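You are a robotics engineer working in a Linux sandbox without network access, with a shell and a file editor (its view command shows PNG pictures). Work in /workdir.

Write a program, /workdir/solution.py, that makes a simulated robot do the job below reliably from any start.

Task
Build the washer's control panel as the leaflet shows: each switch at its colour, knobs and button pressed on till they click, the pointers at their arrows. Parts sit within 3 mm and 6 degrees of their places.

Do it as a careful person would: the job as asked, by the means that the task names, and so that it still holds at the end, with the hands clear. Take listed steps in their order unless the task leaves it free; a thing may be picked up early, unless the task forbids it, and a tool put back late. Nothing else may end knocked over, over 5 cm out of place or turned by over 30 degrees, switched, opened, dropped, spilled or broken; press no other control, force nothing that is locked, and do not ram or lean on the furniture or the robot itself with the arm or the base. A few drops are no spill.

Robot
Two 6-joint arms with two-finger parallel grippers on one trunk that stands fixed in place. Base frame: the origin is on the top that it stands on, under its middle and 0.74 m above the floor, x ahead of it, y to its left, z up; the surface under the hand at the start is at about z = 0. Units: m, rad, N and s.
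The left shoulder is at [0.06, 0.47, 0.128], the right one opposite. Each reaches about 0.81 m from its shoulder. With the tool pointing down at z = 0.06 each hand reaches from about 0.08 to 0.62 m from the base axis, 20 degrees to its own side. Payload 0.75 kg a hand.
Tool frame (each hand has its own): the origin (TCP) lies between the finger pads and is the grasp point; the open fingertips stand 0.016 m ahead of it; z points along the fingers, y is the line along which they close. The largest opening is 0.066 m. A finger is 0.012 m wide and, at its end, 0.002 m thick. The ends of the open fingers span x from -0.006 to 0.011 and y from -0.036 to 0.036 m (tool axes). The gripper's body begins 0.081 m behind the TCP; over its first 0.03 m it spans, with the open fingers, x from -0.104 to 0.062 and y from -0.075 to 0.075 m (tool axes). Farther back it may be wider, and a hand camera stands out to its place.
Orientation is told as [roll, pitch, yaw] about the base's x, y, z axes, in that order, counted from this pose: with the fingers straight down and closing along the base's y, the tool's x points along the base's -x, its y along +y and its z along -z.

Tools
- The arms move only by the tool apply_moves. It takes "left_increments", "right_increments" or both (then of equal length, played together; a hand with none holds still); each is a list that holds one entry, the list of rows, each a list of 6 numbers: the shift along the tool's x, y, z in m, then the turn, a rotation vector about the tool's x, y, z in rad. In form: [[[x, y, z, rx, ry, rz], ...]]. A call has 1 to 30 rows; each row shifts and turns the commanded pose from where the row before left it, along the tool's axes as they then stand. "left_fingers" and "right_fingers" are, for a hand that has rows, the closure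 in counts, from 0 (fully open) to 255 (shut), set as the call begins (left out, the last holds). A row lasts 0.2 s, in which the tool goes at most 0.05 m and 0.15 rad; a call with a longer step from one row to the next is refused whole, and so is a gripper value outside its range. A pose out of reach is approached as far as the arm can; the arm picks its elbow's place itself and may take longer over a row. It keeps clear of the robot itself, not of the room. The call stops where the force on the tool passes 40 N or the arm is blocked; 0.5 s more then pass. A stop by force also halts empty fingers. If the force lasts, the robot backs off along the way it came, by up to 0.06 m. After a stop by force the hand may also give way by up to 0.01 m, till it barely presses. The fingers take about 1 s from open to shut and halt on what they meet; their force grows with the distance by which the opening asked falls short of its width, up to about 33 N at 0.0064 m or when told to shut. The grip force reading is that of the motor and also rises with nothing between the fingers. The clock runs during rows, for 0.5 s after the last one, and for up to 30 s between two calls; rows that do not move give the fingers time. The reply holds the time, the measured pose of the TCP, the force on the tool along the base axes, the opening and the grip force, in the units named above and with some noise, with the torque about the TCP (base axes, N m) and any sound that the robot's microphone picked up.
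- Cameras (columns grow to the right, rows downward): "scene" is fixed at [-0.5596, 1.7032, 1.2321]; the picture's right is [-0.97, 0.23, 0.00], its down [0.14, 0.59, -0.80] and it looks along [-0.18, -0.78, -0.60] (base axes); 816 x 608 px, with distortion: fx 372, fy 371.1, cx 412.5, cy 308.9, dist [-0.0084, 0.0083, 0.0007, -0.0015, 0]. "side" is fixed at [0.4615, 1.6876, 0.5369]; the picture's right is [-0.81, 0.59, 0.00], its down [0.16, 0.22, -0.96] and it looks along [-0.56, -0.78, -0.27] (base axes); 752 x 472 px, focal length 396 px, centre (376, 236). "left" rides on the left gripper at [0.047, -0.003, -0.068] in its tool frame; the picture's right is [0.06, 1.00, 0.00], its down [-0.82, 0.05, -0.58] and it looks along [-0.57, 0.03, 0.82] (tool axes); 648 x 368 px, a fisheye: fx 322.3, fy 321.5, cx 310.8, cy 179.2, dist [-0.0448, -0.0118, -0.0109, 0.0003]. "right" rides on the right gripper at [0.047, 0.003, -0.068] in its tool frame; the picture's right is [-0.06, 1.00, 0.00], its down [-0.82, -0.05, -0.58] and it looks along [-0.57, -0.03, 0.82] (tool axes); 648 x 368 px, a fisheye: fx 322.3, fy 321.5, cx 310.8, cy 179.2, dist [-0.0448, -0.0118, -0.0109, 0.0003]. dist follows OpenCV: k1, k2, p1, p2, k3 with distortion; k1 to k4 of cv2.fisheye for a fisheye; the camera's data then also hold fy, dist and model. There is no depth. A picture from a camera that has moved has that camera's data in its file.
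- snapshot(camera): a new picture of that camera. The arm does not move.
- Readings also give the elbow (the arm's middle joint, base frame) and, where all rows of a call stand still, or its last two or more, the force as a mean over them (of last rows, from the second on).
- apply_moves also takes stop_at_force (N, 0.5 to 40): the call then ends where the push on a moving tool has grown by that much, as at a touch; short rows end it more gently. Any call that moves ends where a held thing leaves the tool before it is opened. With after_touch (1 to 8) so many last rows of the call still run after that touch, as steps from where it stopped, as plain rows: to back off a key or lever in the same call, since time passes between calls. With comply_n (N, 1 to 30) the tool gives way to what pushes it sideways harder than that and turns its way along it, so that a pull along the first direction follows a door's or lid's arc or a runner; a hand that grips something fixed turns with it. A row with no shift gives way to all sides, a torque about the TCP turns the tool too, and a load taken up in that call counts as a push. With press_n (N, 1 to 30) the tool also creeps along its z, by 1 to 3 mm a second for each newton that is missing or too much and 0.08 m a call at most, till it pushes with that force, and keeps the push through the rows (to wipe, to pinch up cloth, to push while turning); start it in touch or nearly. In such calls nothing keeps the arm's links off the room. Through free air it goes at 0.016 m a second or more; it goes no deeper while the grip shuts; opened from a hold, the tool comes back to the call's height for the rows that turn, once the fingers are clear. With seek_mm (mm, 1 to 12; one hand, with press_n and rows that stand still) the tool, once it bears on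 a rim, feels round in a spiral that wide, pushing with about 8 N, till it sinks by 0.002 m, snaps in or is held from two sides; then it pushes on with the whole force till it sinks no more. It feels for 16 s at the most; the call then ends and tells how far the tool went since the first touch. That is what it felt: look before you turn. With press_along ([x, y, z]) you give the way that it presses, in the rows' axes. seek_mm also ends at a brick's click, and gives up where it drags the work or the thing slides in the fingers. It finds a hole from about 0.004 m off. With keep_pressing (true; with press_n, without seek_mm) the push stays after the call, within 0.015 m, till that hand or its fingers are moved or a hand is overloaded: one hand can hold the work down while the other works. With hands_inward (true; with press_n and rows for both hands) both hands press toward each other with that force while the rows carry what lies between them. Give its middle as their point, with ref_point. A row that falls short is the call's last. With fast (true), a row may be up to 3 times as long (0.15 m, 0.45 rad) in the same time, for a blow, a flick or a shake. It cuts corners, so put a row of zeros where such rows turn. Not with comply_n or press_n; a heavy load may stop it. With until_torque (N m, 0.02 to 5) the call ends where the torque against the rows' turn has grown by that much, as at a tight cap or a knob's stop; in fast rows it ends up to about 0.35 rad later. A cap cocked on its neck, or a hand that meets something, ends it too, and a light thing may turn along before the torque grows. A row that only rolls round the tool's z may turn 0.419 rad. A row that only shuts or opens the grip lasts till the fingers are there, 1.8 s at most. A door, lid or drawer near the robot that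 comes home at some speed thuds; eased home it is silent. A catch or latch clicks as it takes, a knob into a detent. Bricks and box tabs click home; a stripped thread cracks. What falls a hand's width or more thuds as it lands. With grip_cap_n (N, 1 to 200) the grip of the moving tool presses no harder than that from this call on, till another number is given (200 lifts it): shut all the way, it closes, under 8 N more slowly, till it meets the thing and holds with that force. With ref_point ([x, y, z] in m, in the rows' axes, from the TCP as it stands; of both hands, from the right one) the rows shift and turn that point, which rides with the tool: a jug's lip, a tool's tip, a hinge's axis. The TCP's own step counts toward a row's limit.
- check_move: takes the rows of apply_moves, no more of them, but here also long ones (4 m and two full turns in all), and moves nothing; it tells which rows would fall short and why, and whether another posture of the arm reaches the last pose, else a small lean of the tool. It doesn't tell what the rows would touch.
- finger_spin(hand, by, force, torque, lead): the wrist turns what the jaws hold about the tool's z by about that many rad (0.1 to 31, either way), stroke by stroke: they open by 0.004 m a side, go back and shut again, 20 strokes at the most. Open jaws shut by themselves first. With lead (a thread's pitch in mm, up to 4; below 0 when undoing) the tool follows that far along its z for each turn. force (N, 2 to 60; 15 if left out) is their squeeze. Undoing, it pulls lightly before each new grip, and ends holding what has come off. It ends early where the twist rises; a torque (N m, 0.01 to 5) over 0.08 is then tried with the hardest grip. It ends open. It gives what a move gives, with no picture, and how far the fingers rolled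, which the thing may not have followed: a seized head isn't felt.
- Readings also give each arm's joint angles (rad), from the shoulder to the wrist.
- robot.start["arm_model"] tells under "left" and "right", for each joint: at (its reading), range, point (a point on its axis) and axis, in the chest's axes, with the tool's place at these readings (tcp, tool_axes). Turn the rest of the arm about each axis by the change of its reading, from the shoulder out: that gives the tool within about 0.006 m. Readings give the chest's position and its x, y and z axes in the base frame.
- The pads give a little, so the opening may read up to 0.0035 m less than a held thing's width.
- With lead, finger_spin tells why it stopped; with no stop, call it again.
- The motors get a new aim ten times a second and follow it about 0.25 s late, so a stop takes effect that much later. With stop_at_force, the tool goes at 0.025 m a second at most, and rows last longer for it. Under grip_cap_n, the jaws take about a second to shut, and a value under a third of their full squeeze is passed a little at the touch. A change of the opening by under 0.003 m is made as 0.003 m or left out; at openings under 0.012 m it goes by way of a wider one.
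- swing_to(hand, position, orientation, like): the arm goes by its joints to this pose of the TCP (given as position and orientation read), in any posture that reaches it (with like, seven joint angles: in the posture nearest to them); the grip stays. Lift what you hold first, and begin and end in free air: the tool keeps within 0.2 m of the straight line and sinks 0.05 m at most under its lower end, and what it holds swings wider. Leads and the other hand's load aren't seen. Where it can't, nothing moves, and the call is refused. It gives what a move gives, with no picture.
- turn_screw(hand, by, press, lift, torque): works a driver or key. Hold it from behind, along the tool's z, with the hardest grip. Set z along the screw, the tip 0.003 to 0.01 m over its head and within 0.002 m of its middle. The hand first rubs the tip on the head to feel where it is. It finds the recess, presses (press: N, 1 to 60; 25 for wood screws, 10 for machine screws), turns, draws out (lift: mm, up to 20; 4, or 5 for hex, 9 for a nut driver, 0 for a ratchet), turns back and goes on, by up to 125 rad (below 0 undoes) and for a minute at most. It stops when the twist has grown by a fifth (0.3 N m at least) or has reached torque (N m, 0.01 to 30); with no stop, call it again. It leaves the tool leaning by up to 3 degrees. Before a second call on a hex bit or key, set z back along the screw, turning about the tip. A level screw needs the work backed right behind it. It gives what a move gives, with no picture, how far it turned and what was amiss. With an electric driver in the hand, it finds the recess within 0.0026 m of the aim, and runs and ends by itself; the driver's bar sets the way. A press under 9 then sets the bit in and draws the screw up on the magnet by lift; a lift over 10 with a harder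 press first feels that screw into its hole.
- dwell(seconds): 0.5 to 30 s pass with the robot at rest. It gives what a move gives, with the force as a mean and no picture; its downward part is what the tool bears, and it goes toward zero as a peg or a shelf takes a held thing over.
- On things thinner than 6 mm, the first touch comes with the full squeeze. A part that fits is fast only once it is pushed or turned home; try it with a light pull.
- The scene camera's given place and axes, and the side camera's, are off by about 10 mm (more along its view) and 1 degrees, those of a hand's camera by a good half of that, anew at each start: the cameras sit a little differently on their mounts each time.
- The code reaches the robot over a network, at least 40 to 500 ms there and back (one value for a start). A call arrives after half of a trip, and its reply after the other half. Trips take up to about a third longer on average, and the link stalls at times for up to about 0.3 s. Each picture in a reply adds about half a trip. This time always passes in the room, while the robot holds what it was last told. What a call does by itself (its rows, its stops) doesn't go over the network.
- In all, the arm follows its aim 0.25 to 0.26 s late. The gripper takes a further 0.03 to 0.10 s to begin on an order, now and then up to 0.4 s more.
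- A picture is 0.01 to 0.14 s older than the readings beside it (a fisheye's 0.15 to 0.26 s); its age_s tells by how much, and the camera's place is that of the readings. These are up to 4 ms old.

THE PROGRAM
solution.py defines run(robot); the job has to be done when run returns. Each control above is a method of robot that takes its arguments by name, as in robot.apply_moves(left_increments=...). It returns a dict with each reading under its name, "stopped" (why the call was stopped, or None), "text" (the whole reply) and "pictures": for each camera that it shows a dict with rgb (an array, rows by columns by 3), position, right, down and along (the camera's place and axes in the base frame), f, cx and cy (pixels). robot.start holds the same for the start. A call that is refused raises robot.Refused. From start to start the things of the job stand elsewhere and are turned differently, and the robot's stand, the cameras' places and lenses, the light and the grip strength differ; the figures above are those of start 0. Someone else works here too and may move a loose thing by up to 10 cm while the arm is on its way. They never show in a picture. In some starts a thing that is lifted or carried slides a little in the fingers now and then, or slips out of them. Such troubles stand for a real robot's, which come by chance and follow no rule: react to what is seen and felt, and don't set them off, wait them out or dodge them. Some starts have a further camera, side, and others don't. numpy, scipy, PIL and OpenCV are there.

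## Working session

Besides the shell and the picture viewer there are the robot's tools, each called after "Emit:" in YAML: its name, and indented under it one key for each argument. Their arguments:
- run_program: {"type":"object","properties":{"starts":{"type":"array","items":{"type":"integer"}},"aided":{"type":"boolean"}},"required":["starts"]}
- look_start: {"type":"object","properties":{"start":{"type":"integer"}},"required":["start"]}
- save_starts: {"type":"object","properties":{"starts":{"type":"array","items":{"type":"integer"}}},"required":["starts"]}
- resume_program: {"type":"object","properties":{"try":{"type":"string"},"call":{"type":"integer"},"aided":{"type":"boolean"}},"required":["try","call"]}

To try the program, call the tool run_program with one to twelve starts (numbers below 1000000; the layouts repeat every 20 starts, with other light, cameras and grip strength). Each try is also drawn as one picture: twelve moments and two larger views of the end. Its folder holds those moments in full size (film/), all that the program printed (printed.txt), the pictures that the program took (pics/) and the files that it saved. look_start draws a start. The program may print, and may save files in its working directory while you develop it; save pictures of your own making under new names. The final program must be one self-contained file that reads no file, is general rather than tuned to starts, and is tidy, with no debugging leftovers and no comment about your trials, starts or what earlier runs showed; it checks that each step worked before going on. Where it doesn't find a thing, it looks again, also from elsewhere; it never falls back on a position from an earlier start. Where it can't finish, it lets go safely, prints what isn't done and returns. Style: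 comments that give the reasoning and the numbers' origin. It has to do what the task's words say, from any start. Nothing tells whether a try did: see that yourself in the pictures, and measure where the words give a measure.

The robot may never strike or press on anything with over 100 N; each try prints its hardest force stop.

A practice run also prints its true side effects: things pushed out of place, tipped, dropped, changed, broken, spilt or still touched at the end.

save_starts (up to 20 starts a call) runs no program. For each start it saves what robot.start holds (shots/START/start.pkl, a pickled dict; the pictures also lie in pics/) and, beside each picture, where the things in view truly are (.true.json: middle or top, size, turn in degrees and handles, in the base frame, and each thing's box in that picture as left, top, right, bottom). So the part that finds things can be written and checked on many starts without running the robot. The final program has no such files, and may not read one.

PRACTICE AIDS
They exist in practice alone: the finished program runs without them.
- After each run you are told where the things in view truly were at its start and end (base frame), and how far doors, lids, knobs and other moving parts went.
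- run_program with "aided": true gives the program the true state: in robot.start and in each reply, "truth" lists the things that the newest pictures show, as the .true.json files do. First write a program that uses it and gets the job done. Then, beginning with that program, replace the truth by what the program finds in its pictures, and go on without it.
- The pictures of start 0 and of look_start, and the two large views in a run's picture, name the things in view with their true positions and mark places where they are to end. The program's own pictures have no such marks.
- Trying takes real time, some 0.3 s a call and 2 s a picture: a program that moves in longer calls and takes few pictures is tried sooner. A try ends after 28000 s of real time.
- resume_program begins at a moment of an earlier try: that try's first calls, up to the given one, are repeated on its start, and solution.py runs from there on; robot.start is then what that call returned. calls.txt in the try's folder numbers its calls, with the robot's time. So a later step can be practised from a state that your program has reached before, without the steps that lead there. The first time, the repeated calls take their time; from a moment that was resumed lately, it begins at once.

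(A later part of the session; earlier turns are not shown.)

View /workdir/v/a.png

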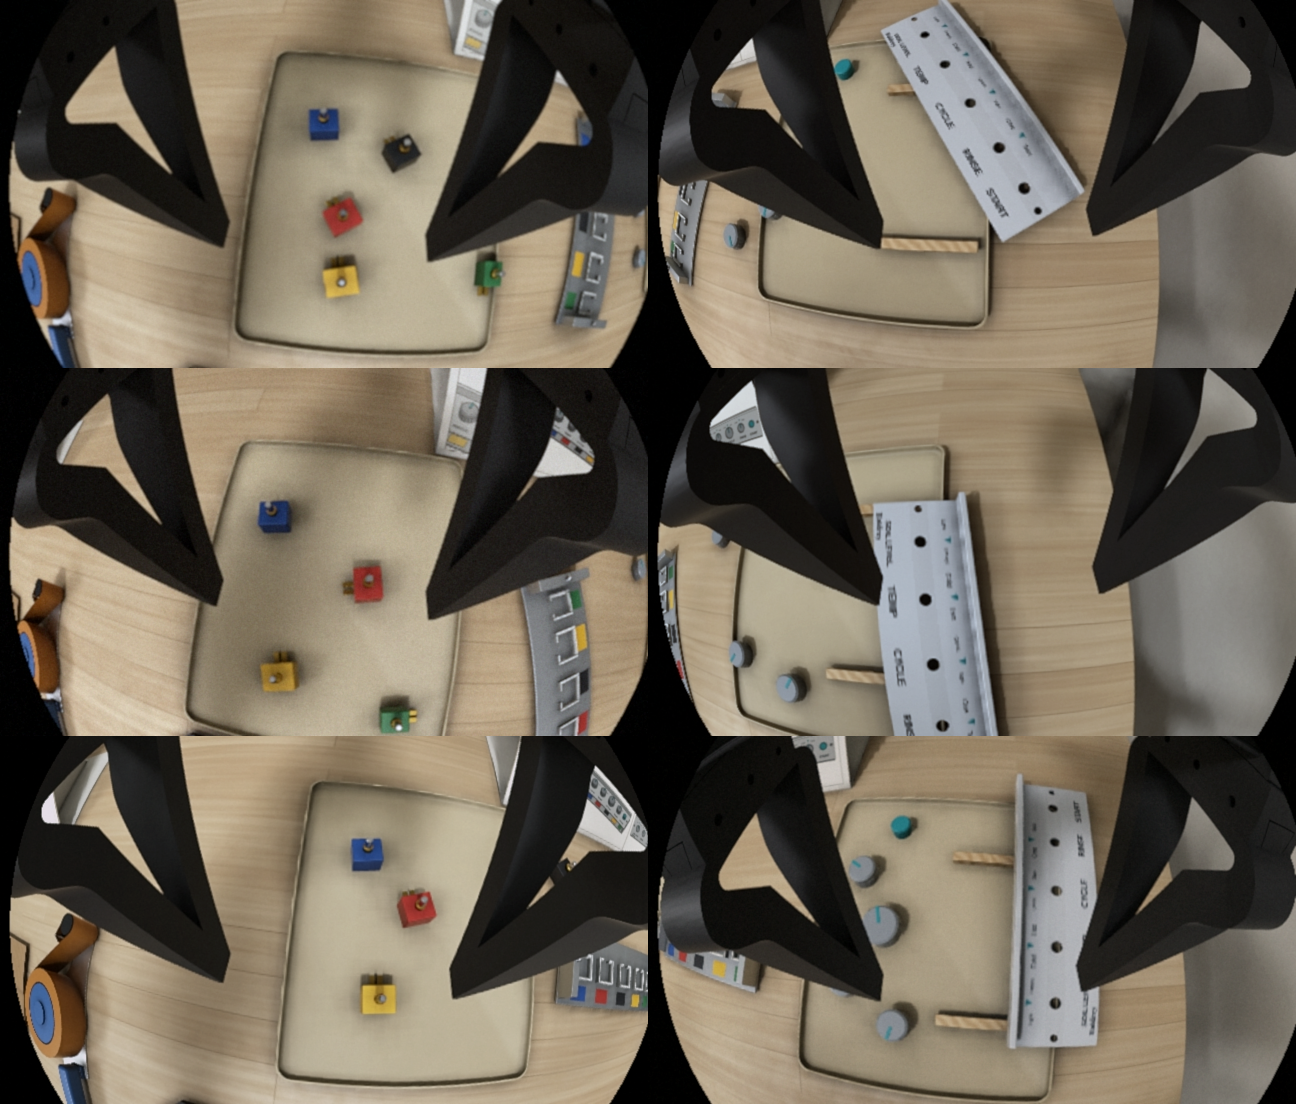

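```bash
cd /workdir && ls -la . src exp && wc -l src/*.py exp/*.py && cat src/10_geometry.py src/20_shapes.py src/25_parts.py
```

```text
.:
total 98612
drwxr-xr-x  9 agent agent     4096 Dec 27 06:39 .
drwxr-xr-x 22 root  root      4096 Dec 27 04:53 ..
-rw-r--r--  1 agent agent     2054 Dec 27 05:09 an1.py
-rw-r--r--  1 agent agent      769 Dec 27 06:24 an10.py
-rw-r--r--  1 agent agent   906193 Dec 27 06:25 an11.pkl
-rw-r--r--  1 agent agent     1613 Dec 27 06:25 an11.py
-rw-r--r--  1 agent agent      630 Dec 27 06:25 an12.py
-rw-r--r--  1 agent agent   895370 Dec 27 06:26 an13.pkl
-rw-r--r--  1 agent agent     1239 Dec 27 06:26 an13.py
-rw-r--r--  1 agent agent      721 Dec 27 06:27 an14.py
-rw-r--r--  1 agent agent   391141 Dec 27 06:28 an15.pkl
-rw-r--r--  1 agent agent     2149 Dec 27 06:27 an15.py
-rw-r--r--  1 agent agent      904 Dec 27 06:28 an16.py
-rw-r--r--  1 agent agent      665 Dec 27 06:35 an17.py
-rw-r--r--  1 agent agent     1327 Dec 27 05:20 an2.py
-rw-r--r--  1 agent agent      982 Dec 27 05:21 an3.py
-rw-r--r--  1 agent agent     1839 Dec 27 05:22 an4.py
-rw-r--r--  1 agent agent     1183 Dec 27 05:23 an5.py
-rw-r--r--  1 agent agent     1049 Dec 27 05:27 an6.py
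-rw-r--r--  1 agent agent      584 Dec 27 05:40 an7.py
-rw-r--r--  1 agent agent      795 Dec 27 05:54 an8.py
-rw-r--r--  1 agent agent      563 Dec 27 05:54 an9.py
-rw-r--r--  1 agent agent     1738 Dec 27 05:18 bundle.py
-rw-r--r--  1 agent agent 89901512 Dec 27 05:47 c1.pkl
-rw-r--r--  1 agent agent     3884 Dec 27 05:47 c1.py
-rw-r--r--  1 agent agent  8619144 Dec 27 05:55 c2.pkl
-rw-r--r--  1 agent agent     1540 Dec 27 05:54 c2.py
-rw-r--r--  1 agent agent     1750 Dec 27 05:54 c3.py
-rw-r--r--  1 agent agent     2759 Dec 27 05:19 ch1.py
-rw-r--r--  1 agent agent     1317 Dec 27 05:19 ch2.py
-rw-r--r--  1 agent agent     2145 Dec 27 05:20 ch3.py
-rw-r--r--  1 agent agent      693 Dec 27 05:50 ch4.pkl
-rw-r--r--  1 agent agent     1821 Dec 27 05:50 ch4.py
-rw-r--r--  1 agent agent      697 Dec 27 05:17 col1.py
drwxr-xr-x  2 agent agent     4096 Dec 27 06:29 exp
-rw-r--r--  1 agent agent     2082 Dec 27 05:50 fa1.py
-rw-r--r--  1 agent agent     1489 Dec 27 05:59 fake.py
-rw-r--r--  1 agent agent     2125 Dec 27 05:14 fing0.py
-rw-r--r--  1 agent agent      237 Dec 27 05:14 fing1.py
-rw-r--r--  1 agent agent     2715 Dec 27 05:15 fing2.py
-rw-r--r--  1 agent agent     1962 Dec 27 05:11 geo.py
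-rw-r--r--  1 agent agent     1998 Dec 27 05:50 kn1.py
-rw-r--r--  1 agent agent     1337 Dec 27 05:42 lay.py
-rw-r--r--  1 agent agent      509 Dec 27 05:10 ld.py
-rw-r--r--  1 agent agent     3790 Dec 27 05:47 lib.py
-rw-r--r--  1 agent agent      622 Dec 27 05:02 mont.py
drwxr-xr-x  2 agent agent     4096 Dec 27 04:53 pics
-rw-r--r--  1 agent agent      856 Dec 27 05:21 plot.py
drwxr-xr-x 15 agent agent     4096 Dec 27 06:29 runs
drwxr-xr-x 22 agent agent     4096 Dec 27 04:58 shots
-rw-r--r--  1 agent agent    40356 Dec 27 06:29 solution.py
drwxr-xr-x  2 agent agent     4096 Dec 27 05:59 src
drwxr-xr-x  3 agent agent     4096 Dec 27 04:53 start0
-rw-r--r--  1 agent agent      534 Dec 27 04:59 summ.py
-rw-r--r--  1 agent agent     1867 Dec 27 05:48 sw1.py
-rw-r--r--  1 agent agent     1009 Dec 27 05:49 t1.py
-rw-r--r--  1 agent agent      378 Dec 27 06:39 t2.py
drwxr-xr-x  2 agent agent     4096 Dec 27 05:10 v

exp:
total 40
drwxr-xr-x 2 agent agent 4096 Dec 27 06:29 .
drwxr-xr-x 9 agent agent 4096 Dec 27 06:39 ..
-rw-r--r-- 1 agent agent 1858 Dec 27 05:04 base.py
-rw-r--r-- 1 agent agent 1027 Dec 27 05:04 e2.py
-rw-r--r-- 1 agent agent 4223 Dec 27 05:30 e3.py
-rw-r--r-- 1 agent agent 7361 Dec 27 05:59 e4.py
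-rw-r--r-- 1 agent agent 2545 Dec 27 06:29 e5.py
-rw-r--r-- 1 agent agent 1766 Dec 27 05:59 log.py

src:
total 56
drwxr-xr-x 2 agent agent 4096 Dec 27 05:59 .
drwxr-xr-x 9 agent agent 4096 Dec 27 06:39 ..
-rw-r--r-- 1 agent agent 1868 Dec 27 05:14 10_geometry.py
-rw-r--r-- 1 agent agent 5470 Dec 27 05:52 20_shapes.py
-rw-r--r-- 1 agent agent 5670 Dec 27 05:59 25_parts.py
-rw-r--r-- 1 agent agent 7892 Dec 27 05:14 40_edges.py
-rw-r--r-- 1 agent agent 9576 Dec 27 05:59 50_arm.py
-rw-r--r-- 1 agent agent 5569 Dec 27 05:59 60_hand.py
   72 src/10_geometry.py
  123 src/20_shapes.py
  112 src/25_parts.py
  154 src/40_edges.py
  191 src/50_arm.py
  100 src/60_hand.py
   32 exp/base.py
   19 exp/e2.py
   76 exp/e3.py
  109 exp/e4.py
   38 exp/e5.py
   34 exp/log.py
 1060 total
import cv2
import numpy as np
from scipy.optimize import least_squares
from scipy.spatial import ConvexHull
from scipy.spatial.transform import Rotation

MM = 1e-3
DEG = np.pi / 180
X, Y, Z = np.eye(3)


# ---------------------------------------------------------------------------
# Frames: 4 x 4 matrices. a_b maps coordinates in frame b to frame a.
# ---------------------------------------------------------------------------

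def rot(vector):
    return Rotation.from_rotvec(vector).as_matrix()


def rotvec(matrix):
    return Rotation.from_matrix(matrix[:3, :3]).as_rotvec()


def frame(position=(0, 0, 0), axes=np.eye(3)):
    result = np.eye(4)
    result[:3, :3] = axes
    result[:3, 3] = position
    return result


def upright(position, yaw=0.0):
    return frame(position, rot(Z * yaw))


def inverse(pose):
    return frame(-pose[:3, :3].T @ pose[:3, 3], pose[:3, :3].T)


def carry(pose, points):
    return np.asarray(points, float) @ pose[:3, :3].T + pose[:3, 3]


def nudged(pose, twist):
    """The pose shifted and turned along its own axes."""
    return pose @ frame(twist[:3], rot(twist[3:]))


def twist_between(pose, other):
    """The twist for which nudged(pose, twist) is other."""
    step = inverse(pose) @ other
    return np.r_[step[:3, 3], rotvec(step)]


def yaw_of(pose):
    return np.arctan2(pose[1, 0] - pose[0, 1], pose[0, 0] + pose[1, 1])


def wrap(angle, period=2 * np.pi):
    return (angle + period / 2) % period - period / 2


def unit(vectors):
    vectors = np.asarray(vectors, float)
    return vectors / (np.linalg.norm(vectors, axis=-1, keepdims=True) + 1e-12)


def weights(shift_mm, turn_deg):
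    """Information matrix of a pose that is known to so many mm and degrees along its axes."""
    sigma = np.r_[np.broadcast_to(shift_mm, 3) * MM, np.broadcast_to(turn_deg, 3) * DEG]
    return np.diag(sigma ** -2.0)


# ---------------------------------------------------------------------------
# Shapes: what a part's edges look like from a given side
# ---------------------------------------------------------------------------

# A cue is a mix of the white-balanced red, green and blue that is greater inside a
# part than around it. The mixes are near zero on beige and wood, so shadows hardly show.
CUES = {
    "any": (0, 0, 0),
    "red": (0.9, -1.1, 0),
    "green": (-1.2, 1.2, 0),
    "blue": (-0.4, -0.4, 0.9),
    "yellow": (0.35, 0.35, -0.95),
    "teal": (-1.0, 0.5, 0.5),
    "grey": (-1.3, -0.3, 2.0),
    "black": (-0.33, -0.34, -0.33),
    "white": (0.33, 0.34, 0.33),
}
CUE_INDEX = {name: index for index, name in enumerate(CUES)}
CUE_MIX = np.array(list(CUES.values()), np.float32)


class Shape:
    """Edge points with the two faces that meet there, and convex solids that hide things.

    Lengths are given in mm and kept in m. An edge counts where it is an outline (one of its
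    faces is seen) and, if it is sharp, also where both are.
    """

    def __init__(self, spacing=1.5):
        self.spacing = spacing
        self.rows = []
        self.solids = []

    def point(self, place, face, other, cue, sharp):
        self.rows.append([*place, *unit(face), *unit(other), CUE_INDEX[cue], sharp])

    def edge(self, start, end, face, other, cue, sharp=True, count=None):
        start, end = np.array(start, float), np.array(end, float)
        length = np.linalg.norm(end - start)
        # Corners are blurred round, so the points keep 0.8 mm away from them.
        spare = min(0.8 / length, 0.4)
        count = count or max(2, round(length / self.spacing))
        for share in np.linspace(spare, 1 - spare, count):
            self.point(start + share * (end - start), face, other, cue, sharp)

    def trace(self, corners, z, cue, count=None):
        """A line of edges on a level face, with the colour on its left."""
        for start, end in zip(corners, corners[1:]):
            out = 0.01 * unit([end[1] - start[1], start[0] - end[0], 0])
            self.edge([*start, z], [*end, z], Z + out, -Z + out, cue, count=count)

    def mark(self, corners, z, cue, count=None):
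        """A flat patch of colour; its corners run anticlockwise."""
        self.trace(corners + corners[:1], z, cue, count)

    def spot(self, middle, radius, z, cue, count=16):
        """A round mark or hole in a top face."""
        for angle in np.arange(count) * 2 * np.pi / count:
            out = rot(Z * angle) @ X
            self.point([*middle, z] + radius * out, Z + 0.01 * out, -Z + 0.01 * out, cue, True)

    def solid(self, corners):
        planes = np.unique(ConvexHull(np.array(corners) * MM).equations.round(7), axis=0)
        self.solids.append(planes)

    def block(self, low, high):
        self.solid([[x, y, z] for x in (low[0], high[0]) for y in (low[1], high[1])
                    for z in (low[2], high[2])])

    def box(self, low, high, cue, foot=True, count=None):
        self.block(low, high)
        bounds = np.array([low, high], float)
        for along in range(3):
            first, second = (along + 1) % 3, (along + 2) % 3
            for i in (0, 1):
                for j in (0, 1):
                    ends = bounds.copy()
                    ends[:, first], ends[:, second] = bounds[i, first], bounds[j, second]
                    if foot or ends[:, 2].max() > low[2]:
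                        self.edge(*ends, np.eye(3)[first] * (2 * i - 1),
                                  np.eye(3)[second] * (2 * j - 1), cue, count=count)

    def rim(self, middle, radius, z, face, cue, count, sharp=True):
        for angle in np.arange(count) * 2 * np.pi / count:
            out = rot(Z * angle) @ X
            self.point([*middle, z] + radius * out, out, face, cue, sharp)

    def barrel(self, middle, radii, heights, cue, count):
        """The side of an upright cylinder or cone, as 36 flats of which only the outline counts."""
        slope = (radii[0] - radii[1]) / (heights[1] - heights[0])
        corners = []
        for angle in np.arange(36) * 10 * DEG:
            out = rot(Z * angle) @ X
            ends = [[*middle, z] + r * out for r, z in zip(radii, heights)]
            faces = [rot(Z * (angle + side * 5 * DEG)) @ [1, 0, slope] for side in (-1, 1)]
            if count:
                self.edge(*ends, *faces, cue, sharp=False, count=count)
            corners += ends
        self.solid(np.reshape(corners, (36, 2, 3))[::3].reshape(-1, 3))

    def done(self):
        rows = np.array(self.rows).reshape(-1, 11)
        self.points, self.face, self.other = rows[:, :3] * MM, rows[:, 3:6], rows[:, 6:9]
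        self.cue, self.sharp = rows[:, 9].astype(int), rows[:, 10] > 0
        self.tangent = unit(np.cross(self.face, self.other))
        self.outward = unit(self.face + self.other)
        return self


def hidden(eye, points, solids, grow):
    """Which points a convex solid, grown by so much, hides from the eye (all in one frame)."""
    result = np.zeros(len(points), bool)
    rays = points - eye
    for planes in solids:
        start = planes[:, :3] @ eye + planes[:, 3] - grow
        rate = rays @ planes[:, :3].T
        crossing = -start / np.where(np.abs(rate) < 1e-12, 1e-12, rate)
        enters = np.where(rate < 0, crossing, 0).max(axis=1)
        leaves = np.where(rate >= 0, crossing, 1).min(axis=1)
        result |= enters < np.minimum(leaves, 1)
    return result


# ---------------------------------------------------------------------------
# The parts, in mm, as measured from close views. Each frame lies under the middle of the part,
# z up and y toward the panel's back: the side of the terminals, the lip and the arrows.
# ---------------------------------------------------------------------------

SLOTS = {"blue": -100, "red": -48, "black": 8, "yellow": 63, "green": 108}
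PLATE_TOP, POCKET_TOP, WALL_TOP, PIN_X = 6, 14, 32.7, 132
SWITCH_TOP, SHAFT_TOP = 22.3, 42.5
FASCIA_TOP, LIP_Y, LIP_TOP = 3, 39, 21
# Radius and height of what goes on the shafts.
CAPS = {"small knob": (14.4, 20), "large knob": (18.3, 20), "button": (10.8, 16)}


def switch_half_width(colour):
    return 9.7 if colour == "green" else 13.9


def chassis_shape():
    shape = Shape()
    for colour, x in SLOTS.items():
        half = switch_half_width(colour) + 0.4
        shape.mark([(x - half, -39.9), (x + half, -39.9), (x + half, -22), (x - half, -22)],
                   PLATE_TOP, colour, count=12)
        # The pocket's walls shine along their tops; the back wall has a gap for the terminals.
        half += 3.4
        shape.trace([(x - 8, 15.7), (x - half, 15.7), (x - half, -15.7), (x + half, -15.7),
                     (x + half, 15.7), (x + 8, 15.7)], POCKET_TOP, "white")
        shape.block((x - half, -15.7, PLATE_TOP), (x + half, 15.7, POCKET_TOP))
    for side in (-1, 1):
        shape.edge((-136, side * 45.8, PLATE_TOP), (136, side * 45.8, PLATE_TOP), Z, side * Y, "grey", count=80)
        near, far = sorted([side * 127.3, side * 137.7])
        shape.box((near, -39.7, PLATE_TOP), (far, 39.7, WALL_TOP), "grey", foot=False, count=16)
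        shape.barrel((side * PIN_X, 0), (3, 3), (WALL_TOP + 1, 39), "any", 4)
    return shape.done()


def switch_shape(colour):
    shape = Shape()
    half = switch_half_width(colour)
    shape.box((-half, -11.7, 0), (half, 11.7, SWITCH_TOP), colour, count=14)
    shape.barrel((0, 0), (4.3, 4.3), (SWITCH_TOP, 29.4), "any", 2)
    shape.rim((0, 0), 4.3, SWITCH_TOP, -Z, "any", 14, sharp=False)
    shape.barrel((0, 0), (2.9, 2.9), (30, SHAFT_TOP - 2), "any", 8)
    shape.rim((0, 0), 2.4, SHAFT_TOP - 1, Z, "any", 12, sharp=False)
    shape.trace([(6.2, 13), (6.2, 22.2), (-6.2, 22.2), (-6.2, 13)], 2.8, "yellow")
    return shape.done()


def fascia_shape():
    shape = Shape(spacing=3)
    for colour, x in SLOTS.items():
        shape.spot((x, 0), 5.15, FASCIA_TOP, "any", 12)
        if colour != "green":
            shape.mark([(x, 21), (x + 3.9, 28.3), (x - 3.9, 28.3)], FASCIA_TOP, "teal", count=3)
    end, front, back, lip = 139.8, -41.8, 41.8, 36
    for side in (-1, 1):
        x = side * end
        shape.spot((side * PIN_X, 0), 3.2, FASCIA_TOP, "any", 8)
        shape.edge((x, front, FASCIA_TOP), (x, lip, FASCIA_TOP), Z, side * X, "grey", sharp=False)
        shape.edge((x, front, 0), (x, back, 0), -Z, side * X, "grey", sharp=False)
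        shape.edge((x, lip, FASCIA_TOP), (x, lip, LIP_TOP), -Y, side * X, "grey", sharp=False)
        shape.edge((x, back, 0), (x, back, LIP_TOP), Y, side * X, "grey", sharp=False)
    for y, z, face, other in [(front, FASCIA_TOP, Z, -Y), (front, 0, -Z, -Y), (lip, LIP_TOP, Z, -Y),
                              (back, LIP_TOP, Z, Y), (back, 0, -Z, Y)]:
        shape.edge((-end, y, z), (end, y, z), face, other, "grey", sharp=z == LIP_TOP)
    shape.block((-end, front, 0), (end, back, FASCIA_TOP))
    shape.block((-end, lip, 0), (end, back, LIP_TOP))
    return shape.done()


def cap_shape(kind):
    shape = Shape()
    radius, height = CAPS[kind]
    # The tops are bevelled, and the outline keeps about 1 mm under the full height.
    top, bevel = height - 1, 2
    cue = "teal" if kind == "button" else "grey"
    shape.barrel((0, 0), (radius, radius), (0, top - bevel), cue, 10)
    shape.barrel((0, 0), (radius, radius - bevel), (top - bevel, top), cue, 0)
    for angle in np.arange(60) * 6 * DEG:
        out = rot(Z * angle) @ X
        shape.point(radius * out, out, -Z, cue, False)
        shape.point(radius * out + (top - bevel) * Z, out, out + Z, cue, False)
        shape.point((radius - bevel) * out + top * Z, out + Z, Z, cue, False)
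    if kind != "button":
        shape.mark([(-1.5, 1), (1.5, 1), (1.5, radius - 1), (-1.5, radius - 1)], top + 0.3, "teal")
    return shape.done()


def fingers_shape(width):
    """The fingers in the tool frame: the edges that the hand's camera sees of them, and their bulk."""
    shape = Shape()
    for side in (-1, 1):
        def place(x, y, z):
            return np.array([x - 0.7, side * (width / MM / 2 + y), z])

        for start, end, out, count in [((-1, -0.26, 16), (9, -0.26, 16), Z, 10),
                                       ((-0.93, 0, 16), (-18.3, 4.63, -34), -side * Y, 30),
                                       ((9.26, 2.25, 16), (16.4, 16.85, -19), X + side * Y + Z, 25)]:
            start, end = place(*start), place(*end)
            along, toward = unit(end - start), np.array([47, 0, -68]) - start
            toward = unit(toward - along * (toward @ along))
            aside = np.cross(along, toward)
            aside *= 0.01 * np.sign(aside @ out)
            shape.edge(start, end, toward + aside, -toward + aside, "black", count=count)
        shape.solid([place(*corner) for corner in [
            (-1, -0.3, 16), (9.3, -0.3, 16), (9.3, 2.3, 16), (-1, 2.3, 16), (-30, 7.5, -68), (18, 5, -40),
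            (20, 24, -36), (10, 45, -75), (-30, 45, -75)]])
        shape.solid([place(x, y, z) for y in (4, 26)
                     for x, z in [(10, -36), (21, -39), (25, -44), (25, -52), (20, -60), (10, -75)]])
    return shape.done()
```

```bash
cd /workdir && cat src/40_edges.py
```

```text
# ---------------------------------------------------------------------------
# Fitting a shape to the edges in a picture
# ---------------------------------------------------------------------------

class Lens:
    """OpenCV's fisheye model."""

    def __init__(self, picture):
        self.focal = np.array([picture["f"], picture["fy"]])
        self.centre = np.array([picture["cx"], picture["cy"]])
        self.k = np.array(picture["dist"])

    def stretch(self, angle):
        square = angle * angle
        return 1 + square * (self.k[0] + square * (self.k[1] + square * (self.k[2] + square * self.k[3])))

    def pixels(self, points):
        aside = np.hypot(points[..., 0], points[..., 1]) + 1e-12
        # The model folds back beyond 1.3 rad, which lies outside the picture.
        angle = np.minimum(np.arctan2(aside, points[..., 2]), 1.3)
        return points[..., :2] * (angle * self.stretch(angle) / aside)[..., None] * self.focal + self.centre

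    def rays(self, pixels):
        flat = (np.asarray(pixels, float) - self.centre) / self.focal
        radius = np.linalg.norm(flat, axis=-1) + 1e-12
        angle = radius
        for _ in range(12):
            angle = np.minimum(radius / self.stretch(angle), 1.3)
        return np.concatenate([flat * (np.sin(angle) / radius)[..., None], np.cos(angle)[..., None]], -1)


class Image:
    """A hand camera's picture, with the things that are known to stand in its way."""

    def __init__(self, picture, balance=1.0):
        self.lens = Lens(picture)
        self.rgb = (picture["rgb"] * balance).astype(np.float32)
        self.smooth = cv2.GaussianBlur(self.rgb, (0, 0), 0.7)
        self.screens = []

    def inside(self, pixels, margin=3):
        height, width = self.rgb.shape[:2]
        # The lens's image circle has a radius of about 322 px.
        return ((np.linalg.norm(pixels - self.lens.centre, axis=-1) < 305 - margin)
                & (pixels[..., 0] > margin) & (pixels[..., 0] < width - 1 - margin)
                & (pixels[..., 1] > margin) & (pixels[..., 1] < height - 1 - margin))

    def clear(self, points, screens=()):
        """Which points (camera frame) lie in the picture and behind no screen (pose, shape, margin)."""
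        seen = self.inside(self.lens.pixels(points))
        for pose, shape, margin in [*self.screens, *screens]:
            back = inverse(pose)
            seen[seen] = ~hidden(back[:3, 3], carry(back, points[seen]), shape.solids, margin)
        return seen

    def sample(self, pixels):
        grid = pixels.reshape(-1, 1, 2).astype(np.float32)
        # remap takes at most 32767 rows at a time.
        parts = [cv2.remap(self.smooth, grid[i:i + 30000], None, cv2.INTER_LINEAR,
                           borderMode=cv2.BORDER_REPLICATE) for i in range(0, len(grid), 30000)]
        return np.concatenate(parts or [np.zeros(0)]).reshape(*pixels.shape[:-1], 3)


class Outline:
    """The edge points of a shape that the camera sees at a pose, and the picture across them."""

    def __init__(self, image, shape, pose, screens=()):
        self.image = image
        eye = inverse(pose)[:3, 3]
        toward = unit(eye - shape.points)
        facing = np.stack([(toward * shape.face).sum(1), (toward * shape.other).sum(1)])
        both = facing.min(0) > 0
        # A face that is seen almost edge-on puts two edges too close to tell apart.
        index = np.flatnonzero((facing.max(0) > 0) & (~both | shape.sharp & (facing.min(0) > 0.12)))
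        index = index[image.clear(carry(pose, shape.points[index]), screens)]
        index = index[~hidden(eye, shape.points[index], shape.solids, -0.3 * MM)]
        self.index = index
        self.points = shape.points[index]
        self.cue = np.where(both[index], 0, shape.cue[index])
        self.pixels = self.project(pose, self.points)
        along = self.project(pose, self.points + 0.1 * MM * shape.tangent[index]) - self.pixels
        # Far or foreshortened points crowd together and tell less each.
        self.share = np.minimum(np.linalg.norm(along, axis=1) * 10 * shape.spacing / 3, 1)
        self.along = unit(along)
        normal = self.along[:, ::-1] * [1, -1]
        out = self.project(pose, self.points + 0.1 * MM * shape.outward[index]) - self.pixels
        self.normal = normal * np.where((normal * out).sum(1) < 0, -1, 1)[:, None]

    def project(self, pose, points):
        return self.image.lens.pixels(carry(pose, points))

    def contrast(self, offsets):
        """The step across each edge at these offsets (px), as a share of the local brightness."""
        middle = self.pixels[:, None] + offsets[None, :, None] * self.normal[:, None]
        sides = [sum(self.image.sample(middle + side * self.normal[:, None] + slide * self.along[:, None])
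                     for slide in (-1.2, 0, 1.2)) / 3 for side in (-1, 1)]
        step = sides[0] - sides[1]
        cued = np.einsum("nkc,nc->nk", step, CUE_MIX[self.cue])
        step = np.where(self.cue[:, None] == 0, np.linalg.norm(step, axis=2) / 1.7, cued)
        light = (sides[0] + sides[1]).mean(axis=(1, 2)) / 2
        return step / (light[:, None] + 25)

    def search(self, reach):
        """Each point's offset to its likeliest edge within reach (px), and how far to trust it."""
        offsets = np.arange(-reach - 0.5, reach + 0.6, 0.5)
        step = self.contrast(offsets)
        inner = step[:, 1:-1]
        peak = (inner >= step[:, :-2]) & (inner > step[:, 2:]) & (inner > 0.025)
        worth = np.where(peak, np.sqrt(np.abs(inner)) / (1 + (offsets[1:-1] / reach) ** 2), 0)
        best = worth.argmax(axis=1) + 1
        rows = np.arange(len(best))
        before, top, after = step[rows, best - 1], step[rows, best], step[rows, best + 1]
        between = np.clip((before - after) / (2 * (before - 2 * top + after) - 1e-9), -1, 1)
        trust = np.where(peak.any(axis=1), np.minimum(top / 0.1, 1), 0)
        return offsets[best] + 0.5 * between, trust * self.share

    def jacobian(self, pose):
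        """How far each point moves along its normal as the pose is nudged."""
        moved = [self.project(nudged(pose, 1e-5 * axis), self.points) for axis in np.eye(6)]
        return np.stack([((pixels - self.pixels) * self.normal).sum(1) for pixels in moved], 1) / 1e-5


class Fit:
    """A shape's pose in the camera frame, drawn to the picture's edges and held by a prior.

    match is the share of the expected edges that was found, size how much edge that is, and
    information what the picture alone tells about the pose.
    """

    def __init__(self, image, shape, pose, prior, prior_weights, reaches=(8, 5, 3, 2, 2), screens=()):
        self.pose, self.match, self.size = pose, 0.0, 0.0
        self.information = np.zeros((6, 6))
        for reach in reaches:
            outline = Outline(image, shape, self.pose, screens)
            if len(outline.points) < 8:
                self.match = self.size = 0.0
                return
            offset, trust = outline.search(reach)
            jacobian = outline.jacobian(self.pose)
            away = twist_between(self.pose, prior)
            twist = np.zeros(6)
            # Neighbouring points share their errors, so each counts as 1 px off or more.
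            noise = max(1.0, reach / 2.5)
            for scale in np.array([0.8, 0.5, 0.35, 0.3, 0.3]) * reach:
                left = offset - jacobian @ twist
                weight = trust / (1 + (left / scale) ** 2) ** 2 / noise ** 2
                self.information = jacobian.T * weight @ jacobian
                twist = np.linalg.solve(self.information + prior_weights,
                                        jacobian.T @ (weight * offset) + prior_weights @ away)
            self.pose = nudged(self.pose, twist)
            self.size = (trust * np.exp(-(offset - jacobian @ twist) ** 2 / 2)).sum()
            self.match = self.size / outline.share.sum()
```

```bash
cd /workdir && cat src/50_arm.py src/60_hand.py
```

```text
# ---------------------------------------------------------------------------
# Arms
# ---------------------------------------------------------------------------

# The readings list seven joints, of which the third is a dummy.
JOINTS = [0, 1, 3, 4, 5, 6]
# Each joint is a spring (N m / rad) that has to be wound up by so much (rad, backward and
# forward) before friction lets the joint go. Both are measured on slow moves in free air.
STIFFNESS = np.array([80, 125, 220, 30, 100, 8.0])
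WIND_BACK = np.array([-3.5, -18, -8, -3, -3.5, -3]) * 1e-3
WIND_FORTH = np.array([3.5, 11, 7, 3, 3.5, 3]) * 1e-3
WRIST = np.array([0, 0, -0.2])
OPENING = 0.066
DOWN = np.diag([-1.0, 1, -1])


class Trouble(Exception):
    """A step didn't work; the text says what went wrong."""


class Chain:
    """An arm's kinematics, from robot.start["arm_model"]."""

    def __init__(self, model, chest):
        self.at = np.array(model["at"])[JOINTS]
        self.limits = np.array(model["range"])[JOINTS]
        self.points = carry(chest, model["point"])[JOINTS]
        self.axes = unit(np.array(model["axis"])[JOINTS] @ chest[:3, :3].T)
        self.tool = chest @ frame(model["tcp"], rot(rotvec(np.transpose(model["tool_axes"]))))
        self.shoulder = self.points[1]

    def forward(self, joints):
        """The tool's pose, and its motion (base axes) for a turn of each joint."""
        turns = rot(self.axes * (joints - self.at)[:, None])
        link, axes, points = np.eye(4), [], []
        for axis, point, turn in zip(self.axes, self.points, turns):
            axes.append(link[:3, :3] @ axis)
            points.append(carry(link, point))
            link = link @ frame(point - turn @ point, turn)
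        tool = link @ self.tool
        return tool, np.vstack([np.cross(axes, tool[:3, 3] - points).T, np.transpose(axes)])

    def refine(self, pose, joints):
        """The joint angles near the given ones that put the tool at a pose, or None."""
        for _ in range(30):
            tool, jacobian = self.forward(joints)
            error = np.r_[pose[:3, 3] - tool[:3, 3], rotvec(pose[:3, :3] @ tool[:3, :3].T)]
            if np.abs(error).max() < 1e-6:
                return joints
            step = np.linalg.solve(jacobian.T @ jacobian + 1e-6 * np.eye(6), jacobian.T @ error)
            joints = joints + step / max(1, np.abs(step).max() / 0.5)
        return None

    def solve(self, pose):
        """The joint angles for a pose with the elbow up and the wrist bent down, or None."""
        now, wanted = carry(self.tool, WRIST) - self.shoulder, carry(pose, WRIST) - self.shoulder
        swing = wrap(np.arctan2(wanted[1], wanted[0]) - np.arctan2(now[1], now[0]))
        joints = self.at + [swing * self.axes[0, 2], 0, 0, 0, 0, 0]
        tool, jacobian = self.forward(joints)
        joints[5] += wrap(yaw_of(pose @ frame(axes=tool[:3, :3].T))) * np.sign(jacobian[5, 5])
        joints = self.refine(pose, joints)
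        return None if joints is None else wrap(joints)


class Arm:
    """One arm: where its hand truly is, and moves that allow for its soft joints with friction.

    The true joint angles differ from the read ones by constant offsets. All poses that go in
    and out are true ones; only the command is kept in the robot's own terms.
    """

    def __init__(self, robot, side):
        self.robot, self.side = robot, side
        start = robot.start
        chest = frame(start["chest position"], rot(rotvec(np.transpose(start["chest axes"]))))
        self.chain = Chain(start["arm_model"][side], chest)
        self.offsets = np.zeros(6)
        self.closure = 0
        self.take(start)
        self.command = self.chain.forward(self.joints)[0]

    def take(self, reply):
        def reading(name):
            return np.array(reply[f"{self.side}_{name}"])

        self.reply = reply
        read = frame(reading("position"), Rotation.from_euler("xyz", reading("orientation")).as_matrix() @ DOWN)
        # The pose is given more finely than the joint angles.
        coarse = reading("joint angles")[JOINTS]
        fine = self.chain.refine(read, coarse)
        self.joints = coarse if fine is None or np.abs(fine - coarse).max() > 0.01 else fine
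        self.tool = self.pose_at(self.joints)
        self.width = float(reading("gripper_width"))
        # Force and torque are the joints' torques in another guise; this recovers them.
        force = reading("mean force" if f"{self.side}_mean force" in reply else "wrist_force")
        jacobian = self.chain.forward(self.joints)[1]
        at_wrist = jacobian[:3] + np.cross(jacobian[3:].T, read[:3, :3] @ WRIST).T
        self.wound = -np.r_[(force @ at_wrist)[:3], (reading("torque") @ jacobian[3:])[3:]] / STIFFNESS

    def pose_at(self, joints):
        return self.chain.forward(joints + self.offsets)[0]

    def joints_for(self, pose):
        joints = self.chain.solve(pose)
        if joints is None:
            raise Trouble("a pose is out of reach")
        return wrap(joints - self.offsets)

    def reaches(self, pose, spare=0.0):
        """Whether the arm gets there with some travel left in each joint and some reach to spare."""
        # Upper arm and forearm add up to 0.606 m; the last centimetre is too near full stretch.
        if np.linalg.norm(carry(pose, WRIST) - self.chain.shoulder) > 0.596 - spare:
            return False
        joints = self.chain.solve(pose)
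        if joints is None:
            return False
        joints = wrap(joints - self.offsets)
        low, high = self.chain.limits.T
        return bool(np.all((joints > low + 0.1) & (joints < high - 0.1)) and joints[4] > 0.3 and abs(joints[3]) < 1.6)

    def send(self, poses, rest=2, **options):
        """Moves the command through these poses, a row each. Tells whether it ran to its end."""
        rows = []
        for pose in poses:
            rows.append(twist_between(self.command, pose).tolist())
            self.command = pose
        rows += [[0.0] * 6] * rest
        for first in range(0, len(rows), 30):
            self.take(self.robot.apply_moves(**{f"{self.side}_increments": [rows[first:first + 30]],
                                                f"{self.side}_fingers": self.closure}, **options))
            if self.reply["stopped"]:
                note("stopped", self.side, self.reply["stopped"])  # dev
                break
        # The robot's aim drifts from the sum of the rows, and jumps at a stop. The joints'
        # torques tell where it is, though noisily.
        felt = twist_between(self.command, self.chain.forward(self.joints + self.wound)[0])
        self.command = nudged(self.command, felt if self.reply["stopped"] or "press_n" in options else 0.6 * felt)
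        return not self.reply["stopped"]

    def path(self, start, end, step):
        """Poses along a straight line between two sets of joint angles, the wrist turning as they ask."""
        first, last = self.chain.forward(start)[0], self.chain.forward(end)[0]
        count = max(1, np.linalg.norm(last[:3, 3] - first[:3, 3]) / step)
        while True:
            count = int(np.ceil(count))
            poses = [frame(first[:3, 3] + share * (last[:3, 3] - first[:3, 3]),
                           self.chain.forward(start + share * (end - start))[0][:3, :3])
                     for share in np.linspace(0, 1, count + 1)]
            # A row may turn by 0.15 rad.
            most = max(np.linalg.norm(twist_between(a, b)[3:]) for a, b in zip(poses, poses[1:]))
            if most < 0.14:
                return poses[1:]
            count *= most / 0.135

    def aim(self, joints, step, **options):
        aimed = self.chain.refine(self.command, self.joints)
        return self.send(self.path(self.joints if aimed is None else aimed, joints, step), **options)

    def move(self, pose, step=0.03, push=0.0, **options):
        """Goes straight to a pose, by so much a row, and bears down with so many newtons on top."""
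        goal = self.joints_for(pose)
        line = self.path(self.joints, goal, 0.03)
        # On a straight line a joint may turn back near the end; its last direction counts.
        near = self.chain.refine(line[-2], goal) if len(line) > 2 else None
        way = goal - (self.joints if near is None else near)
        lead = WIND_BACK + np.clip(0.5 + way / 2e-3, 0, 1) * (WIND_FORTH - WIND_BACK)
        return self.aim(goal + lead - push * self.chain.forward(goal)[1][2] / STIFFNESS, step, **options)

    def relax(self, **options):
        """Takes the strain out of the joints where they stand."""
        return self.aim(self.joints + (WIND_BACK + WIND_FORTH) / 2, 0.01, **options)

    def error(self, pose):
        """How far the tool is off a pose: shift and turn in base axes."""
        return np.r_[pose[:3, 3] - self.tool[:3, 3], rotvec(pose[:3, :3] @ self.tool[:3, :3].T)]

    def settle(self, pose, aside=0.6 * MM, height=1.5 * MM, tries=5, step=0.01):
        """Moves to a pose again and again, till the hand stands that near it."""
        for _ in range(tries):
            self.move(pose, step)
            error = self.error(pose)
            if np.hypot(*error[:2]) < aside and abs(error[2]) < height and np.linalg.norm(error[3:]) < 0.7 * DEG:
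                break
        note("settled", _ + 1, tw(error))  # dev

    def open_to(self, width):
        """Sets the opening; the fingers take about a second for their whole way."""
        before, self.closure = self.closure, int(np.clip(round(255 * (1 - width / OPENING)), 0, 255))
        self.send([], rest=3 + abs(self.closure - before) // 50)


# ---------------------------------------------------------------------------
# A hand with its camera
# ---------------------------------------------------------------------------

class Part:
    """A thing on the bench: its shape and, once seen, its pose in the base frame."""

    def __init__(self, name, shape):
        self.name, self.shape = name, shape
        self.pose = None


class View(Image):
    """A picture together with the camera's true pose."""

    def __init__(self, picture, hand):
        super().__init__(picture, hand.balance)
        self.joints, self.tool = hand.joints, hand.tool
        self.base_cam = hand.tool @ inverse(hand.cam_tool)
        self.screens = [(hand.cam_tool, fingers_shape(hand.width), 1 * MM)]

    def fit(self, shape, pose, shift_mm, turn_deg, others=(), reaches=(8, 5, 3, 2, 2), start=None):
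        """Fits a shape near a pose in the base frame; the result's place is in that frame too."""
        cam_base = inverse(self.base_cam)
        screens = [(cam_base @ part.pose, part.shape, 1 * MM) for part in others]
        fit = Fit(self, shape, cam_base @ (pose if start is None else start), cam_base @ pose,
                  weights(shift_mm, turn_deg), reaches, screens)
        fit.place = self.base_cam @ fit.pose
        return fit


def viewpoint(target, heading, elevation, distance):
    """The tool pose from which the camera looks at a point: toward a heading and so steeply down."""
    # With the tool upright the camera looks 55 degrees down, toward the tool's -x.
    axes = rot(Z * heading) @ rot(Y * (elevation - 55 * DEG)) @ DOWN
    return frame(target - axes @ (distance * np.array([-0.57, 0, 0.82]) + [0.047, 0, -0.068]), axes)


class Hand(Arm):
    def __init__(self, robot, side):
        super().__init__(robot, side)
        picture = robot.start["pictures"][side]
        axes = rot(rotvec(np.transpose([picture["right"], picture["down"], picture["along"]])))
        self.cam_tool = inverse(frame(picture["position"], axes)) @ self.tool
        self.balance = 1.0
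        self.sightings = []

    def look(self):
        return View(self.robot.snapshot(camera=self.side)["pictures"][self.side], self)

    def tune_camera(self):
        """Finds the colour cast from the bench's wood, and the camera's seat from the fingers' outline."""
        picture = self.robot.snapshot(camera=self.side)["pictures"][self.side]
        view = View(picture, self)
        pixels = np.mgrid[5:view.rgb.shape[1]:6, 5:view.rgb.shape[0]:6].reshape(2, -1).T.astype(float)
        colours = view.sample(pixels[view.clear(0.3 * view.lens.rays(pixels))])
        colours = colours[colours.sum(1) > 0.6 * np.median(colours.sum(1))]
        warmth = (colours[:, 0] - colours[:, 2]) / (colours.sum(1) + 30)
        # Under white light the wood's red, green and blue stand as 1.12 to 1 to 0.81.
        self.balance = 140 * np.array([1.12, 1, 0.81]) / np.median(colours[warmth > np.percentile(warmth, 40)], axis=0)
        image, fingers = Image(picture, self.balance), fingers_shape(self.width)
        fits = [Fit(image, fingers, nudged(self.cam_tool, np.r_[x, y, 0, 0, 0, 0] * MM), self.cam_tool,
                    weights(4.5, 0.5), (24, 16, 8, 4, 2, 2)) for x in (-5, 0, 5) for y in (-5, 0, 5)]
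        best = max(fits, key=lambda fit: fit.size)
        note("fingers", self.side, best.match, tw(twist_between(self.cam_tool, best.pose)), self.balance * 100)  # dev
        self.cam_tool = self.seat = best.pose

    def sight(self, view, fit, rest):
        """Keeps a sighting of the chassis for calibration; rest tells apart the places where it has lain."""
        # The readings' noise adds 0.25 mm and 0.08 degrees to what the picture leaves open.
        spread = np.linalg.inv(fit.information + weights(30, 10)) + np.linalg.inv(weights(0.25, 0.08))
        self.sightings.append((view.joints, fit.pose, np.linalg.cholesky(np.linalg.inv(spread)).T, rest))

    def calibrate(self):
        """Finds the joint offsets and the camera's seat with which the chassis lies still and flat."""
        guesses = {rest: self.pose_at(joints) @ inverse(self.cam_tool) @ pose
                   for joints, pose, _, rest in self.sightings}
        # Likely sizes of the offsets and of the seat's error; then the scale of a chassis pose.
        scale = np.r_[np.array([1, 0.7, 0.7, 3, 3, 3]) * DEG, np.full(3, 0.5 * MM), np.full(3, 0.35 * DEG),
                      np.tile([10 * MM, 10 * MM, 0.3 * MM, 3 * DEG], len(guesses))]

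        def misfit(unknowns):
            values = unknowns * scale
            self.offsets, self.cam_tool = values[:6], nudged(self.seat, values[6:12])
            places = {rest: upright(np.r_[guess[:2, 3] + change[:2], change[2]], yaw_of(guess) + change[3])
                      for (rest, guess), change in zip(guesses.items(), values[12:].reshape(-1, 4))}
            errors = []
            for joints, pose, whiten, rest in self.sightings:
                error = whiten @ twist_between(pose, self.cam_tool @ inverse(self.pose_at(joints)) @ places[rest])
                errors.append(error / (1 + error @ error / 30) ** 0.25)
            return np.concatenate([*errors, unknowns[:12], unknowns[14::4]])

        start = np.zeros(len(scale))
        start[:6] = self.offsets / scale[:6]
        result = least_squares(misfit, start, max_nfev=12)
        misfit(result.x)
        self.tool = self.pose_at(self.joints)
        note("calibrated", self.side, len(self.sightings), "cost", result.cost, self.offsets / DEG, tw(twist_between(self.seat, self.cam_tool)))  # dev
```

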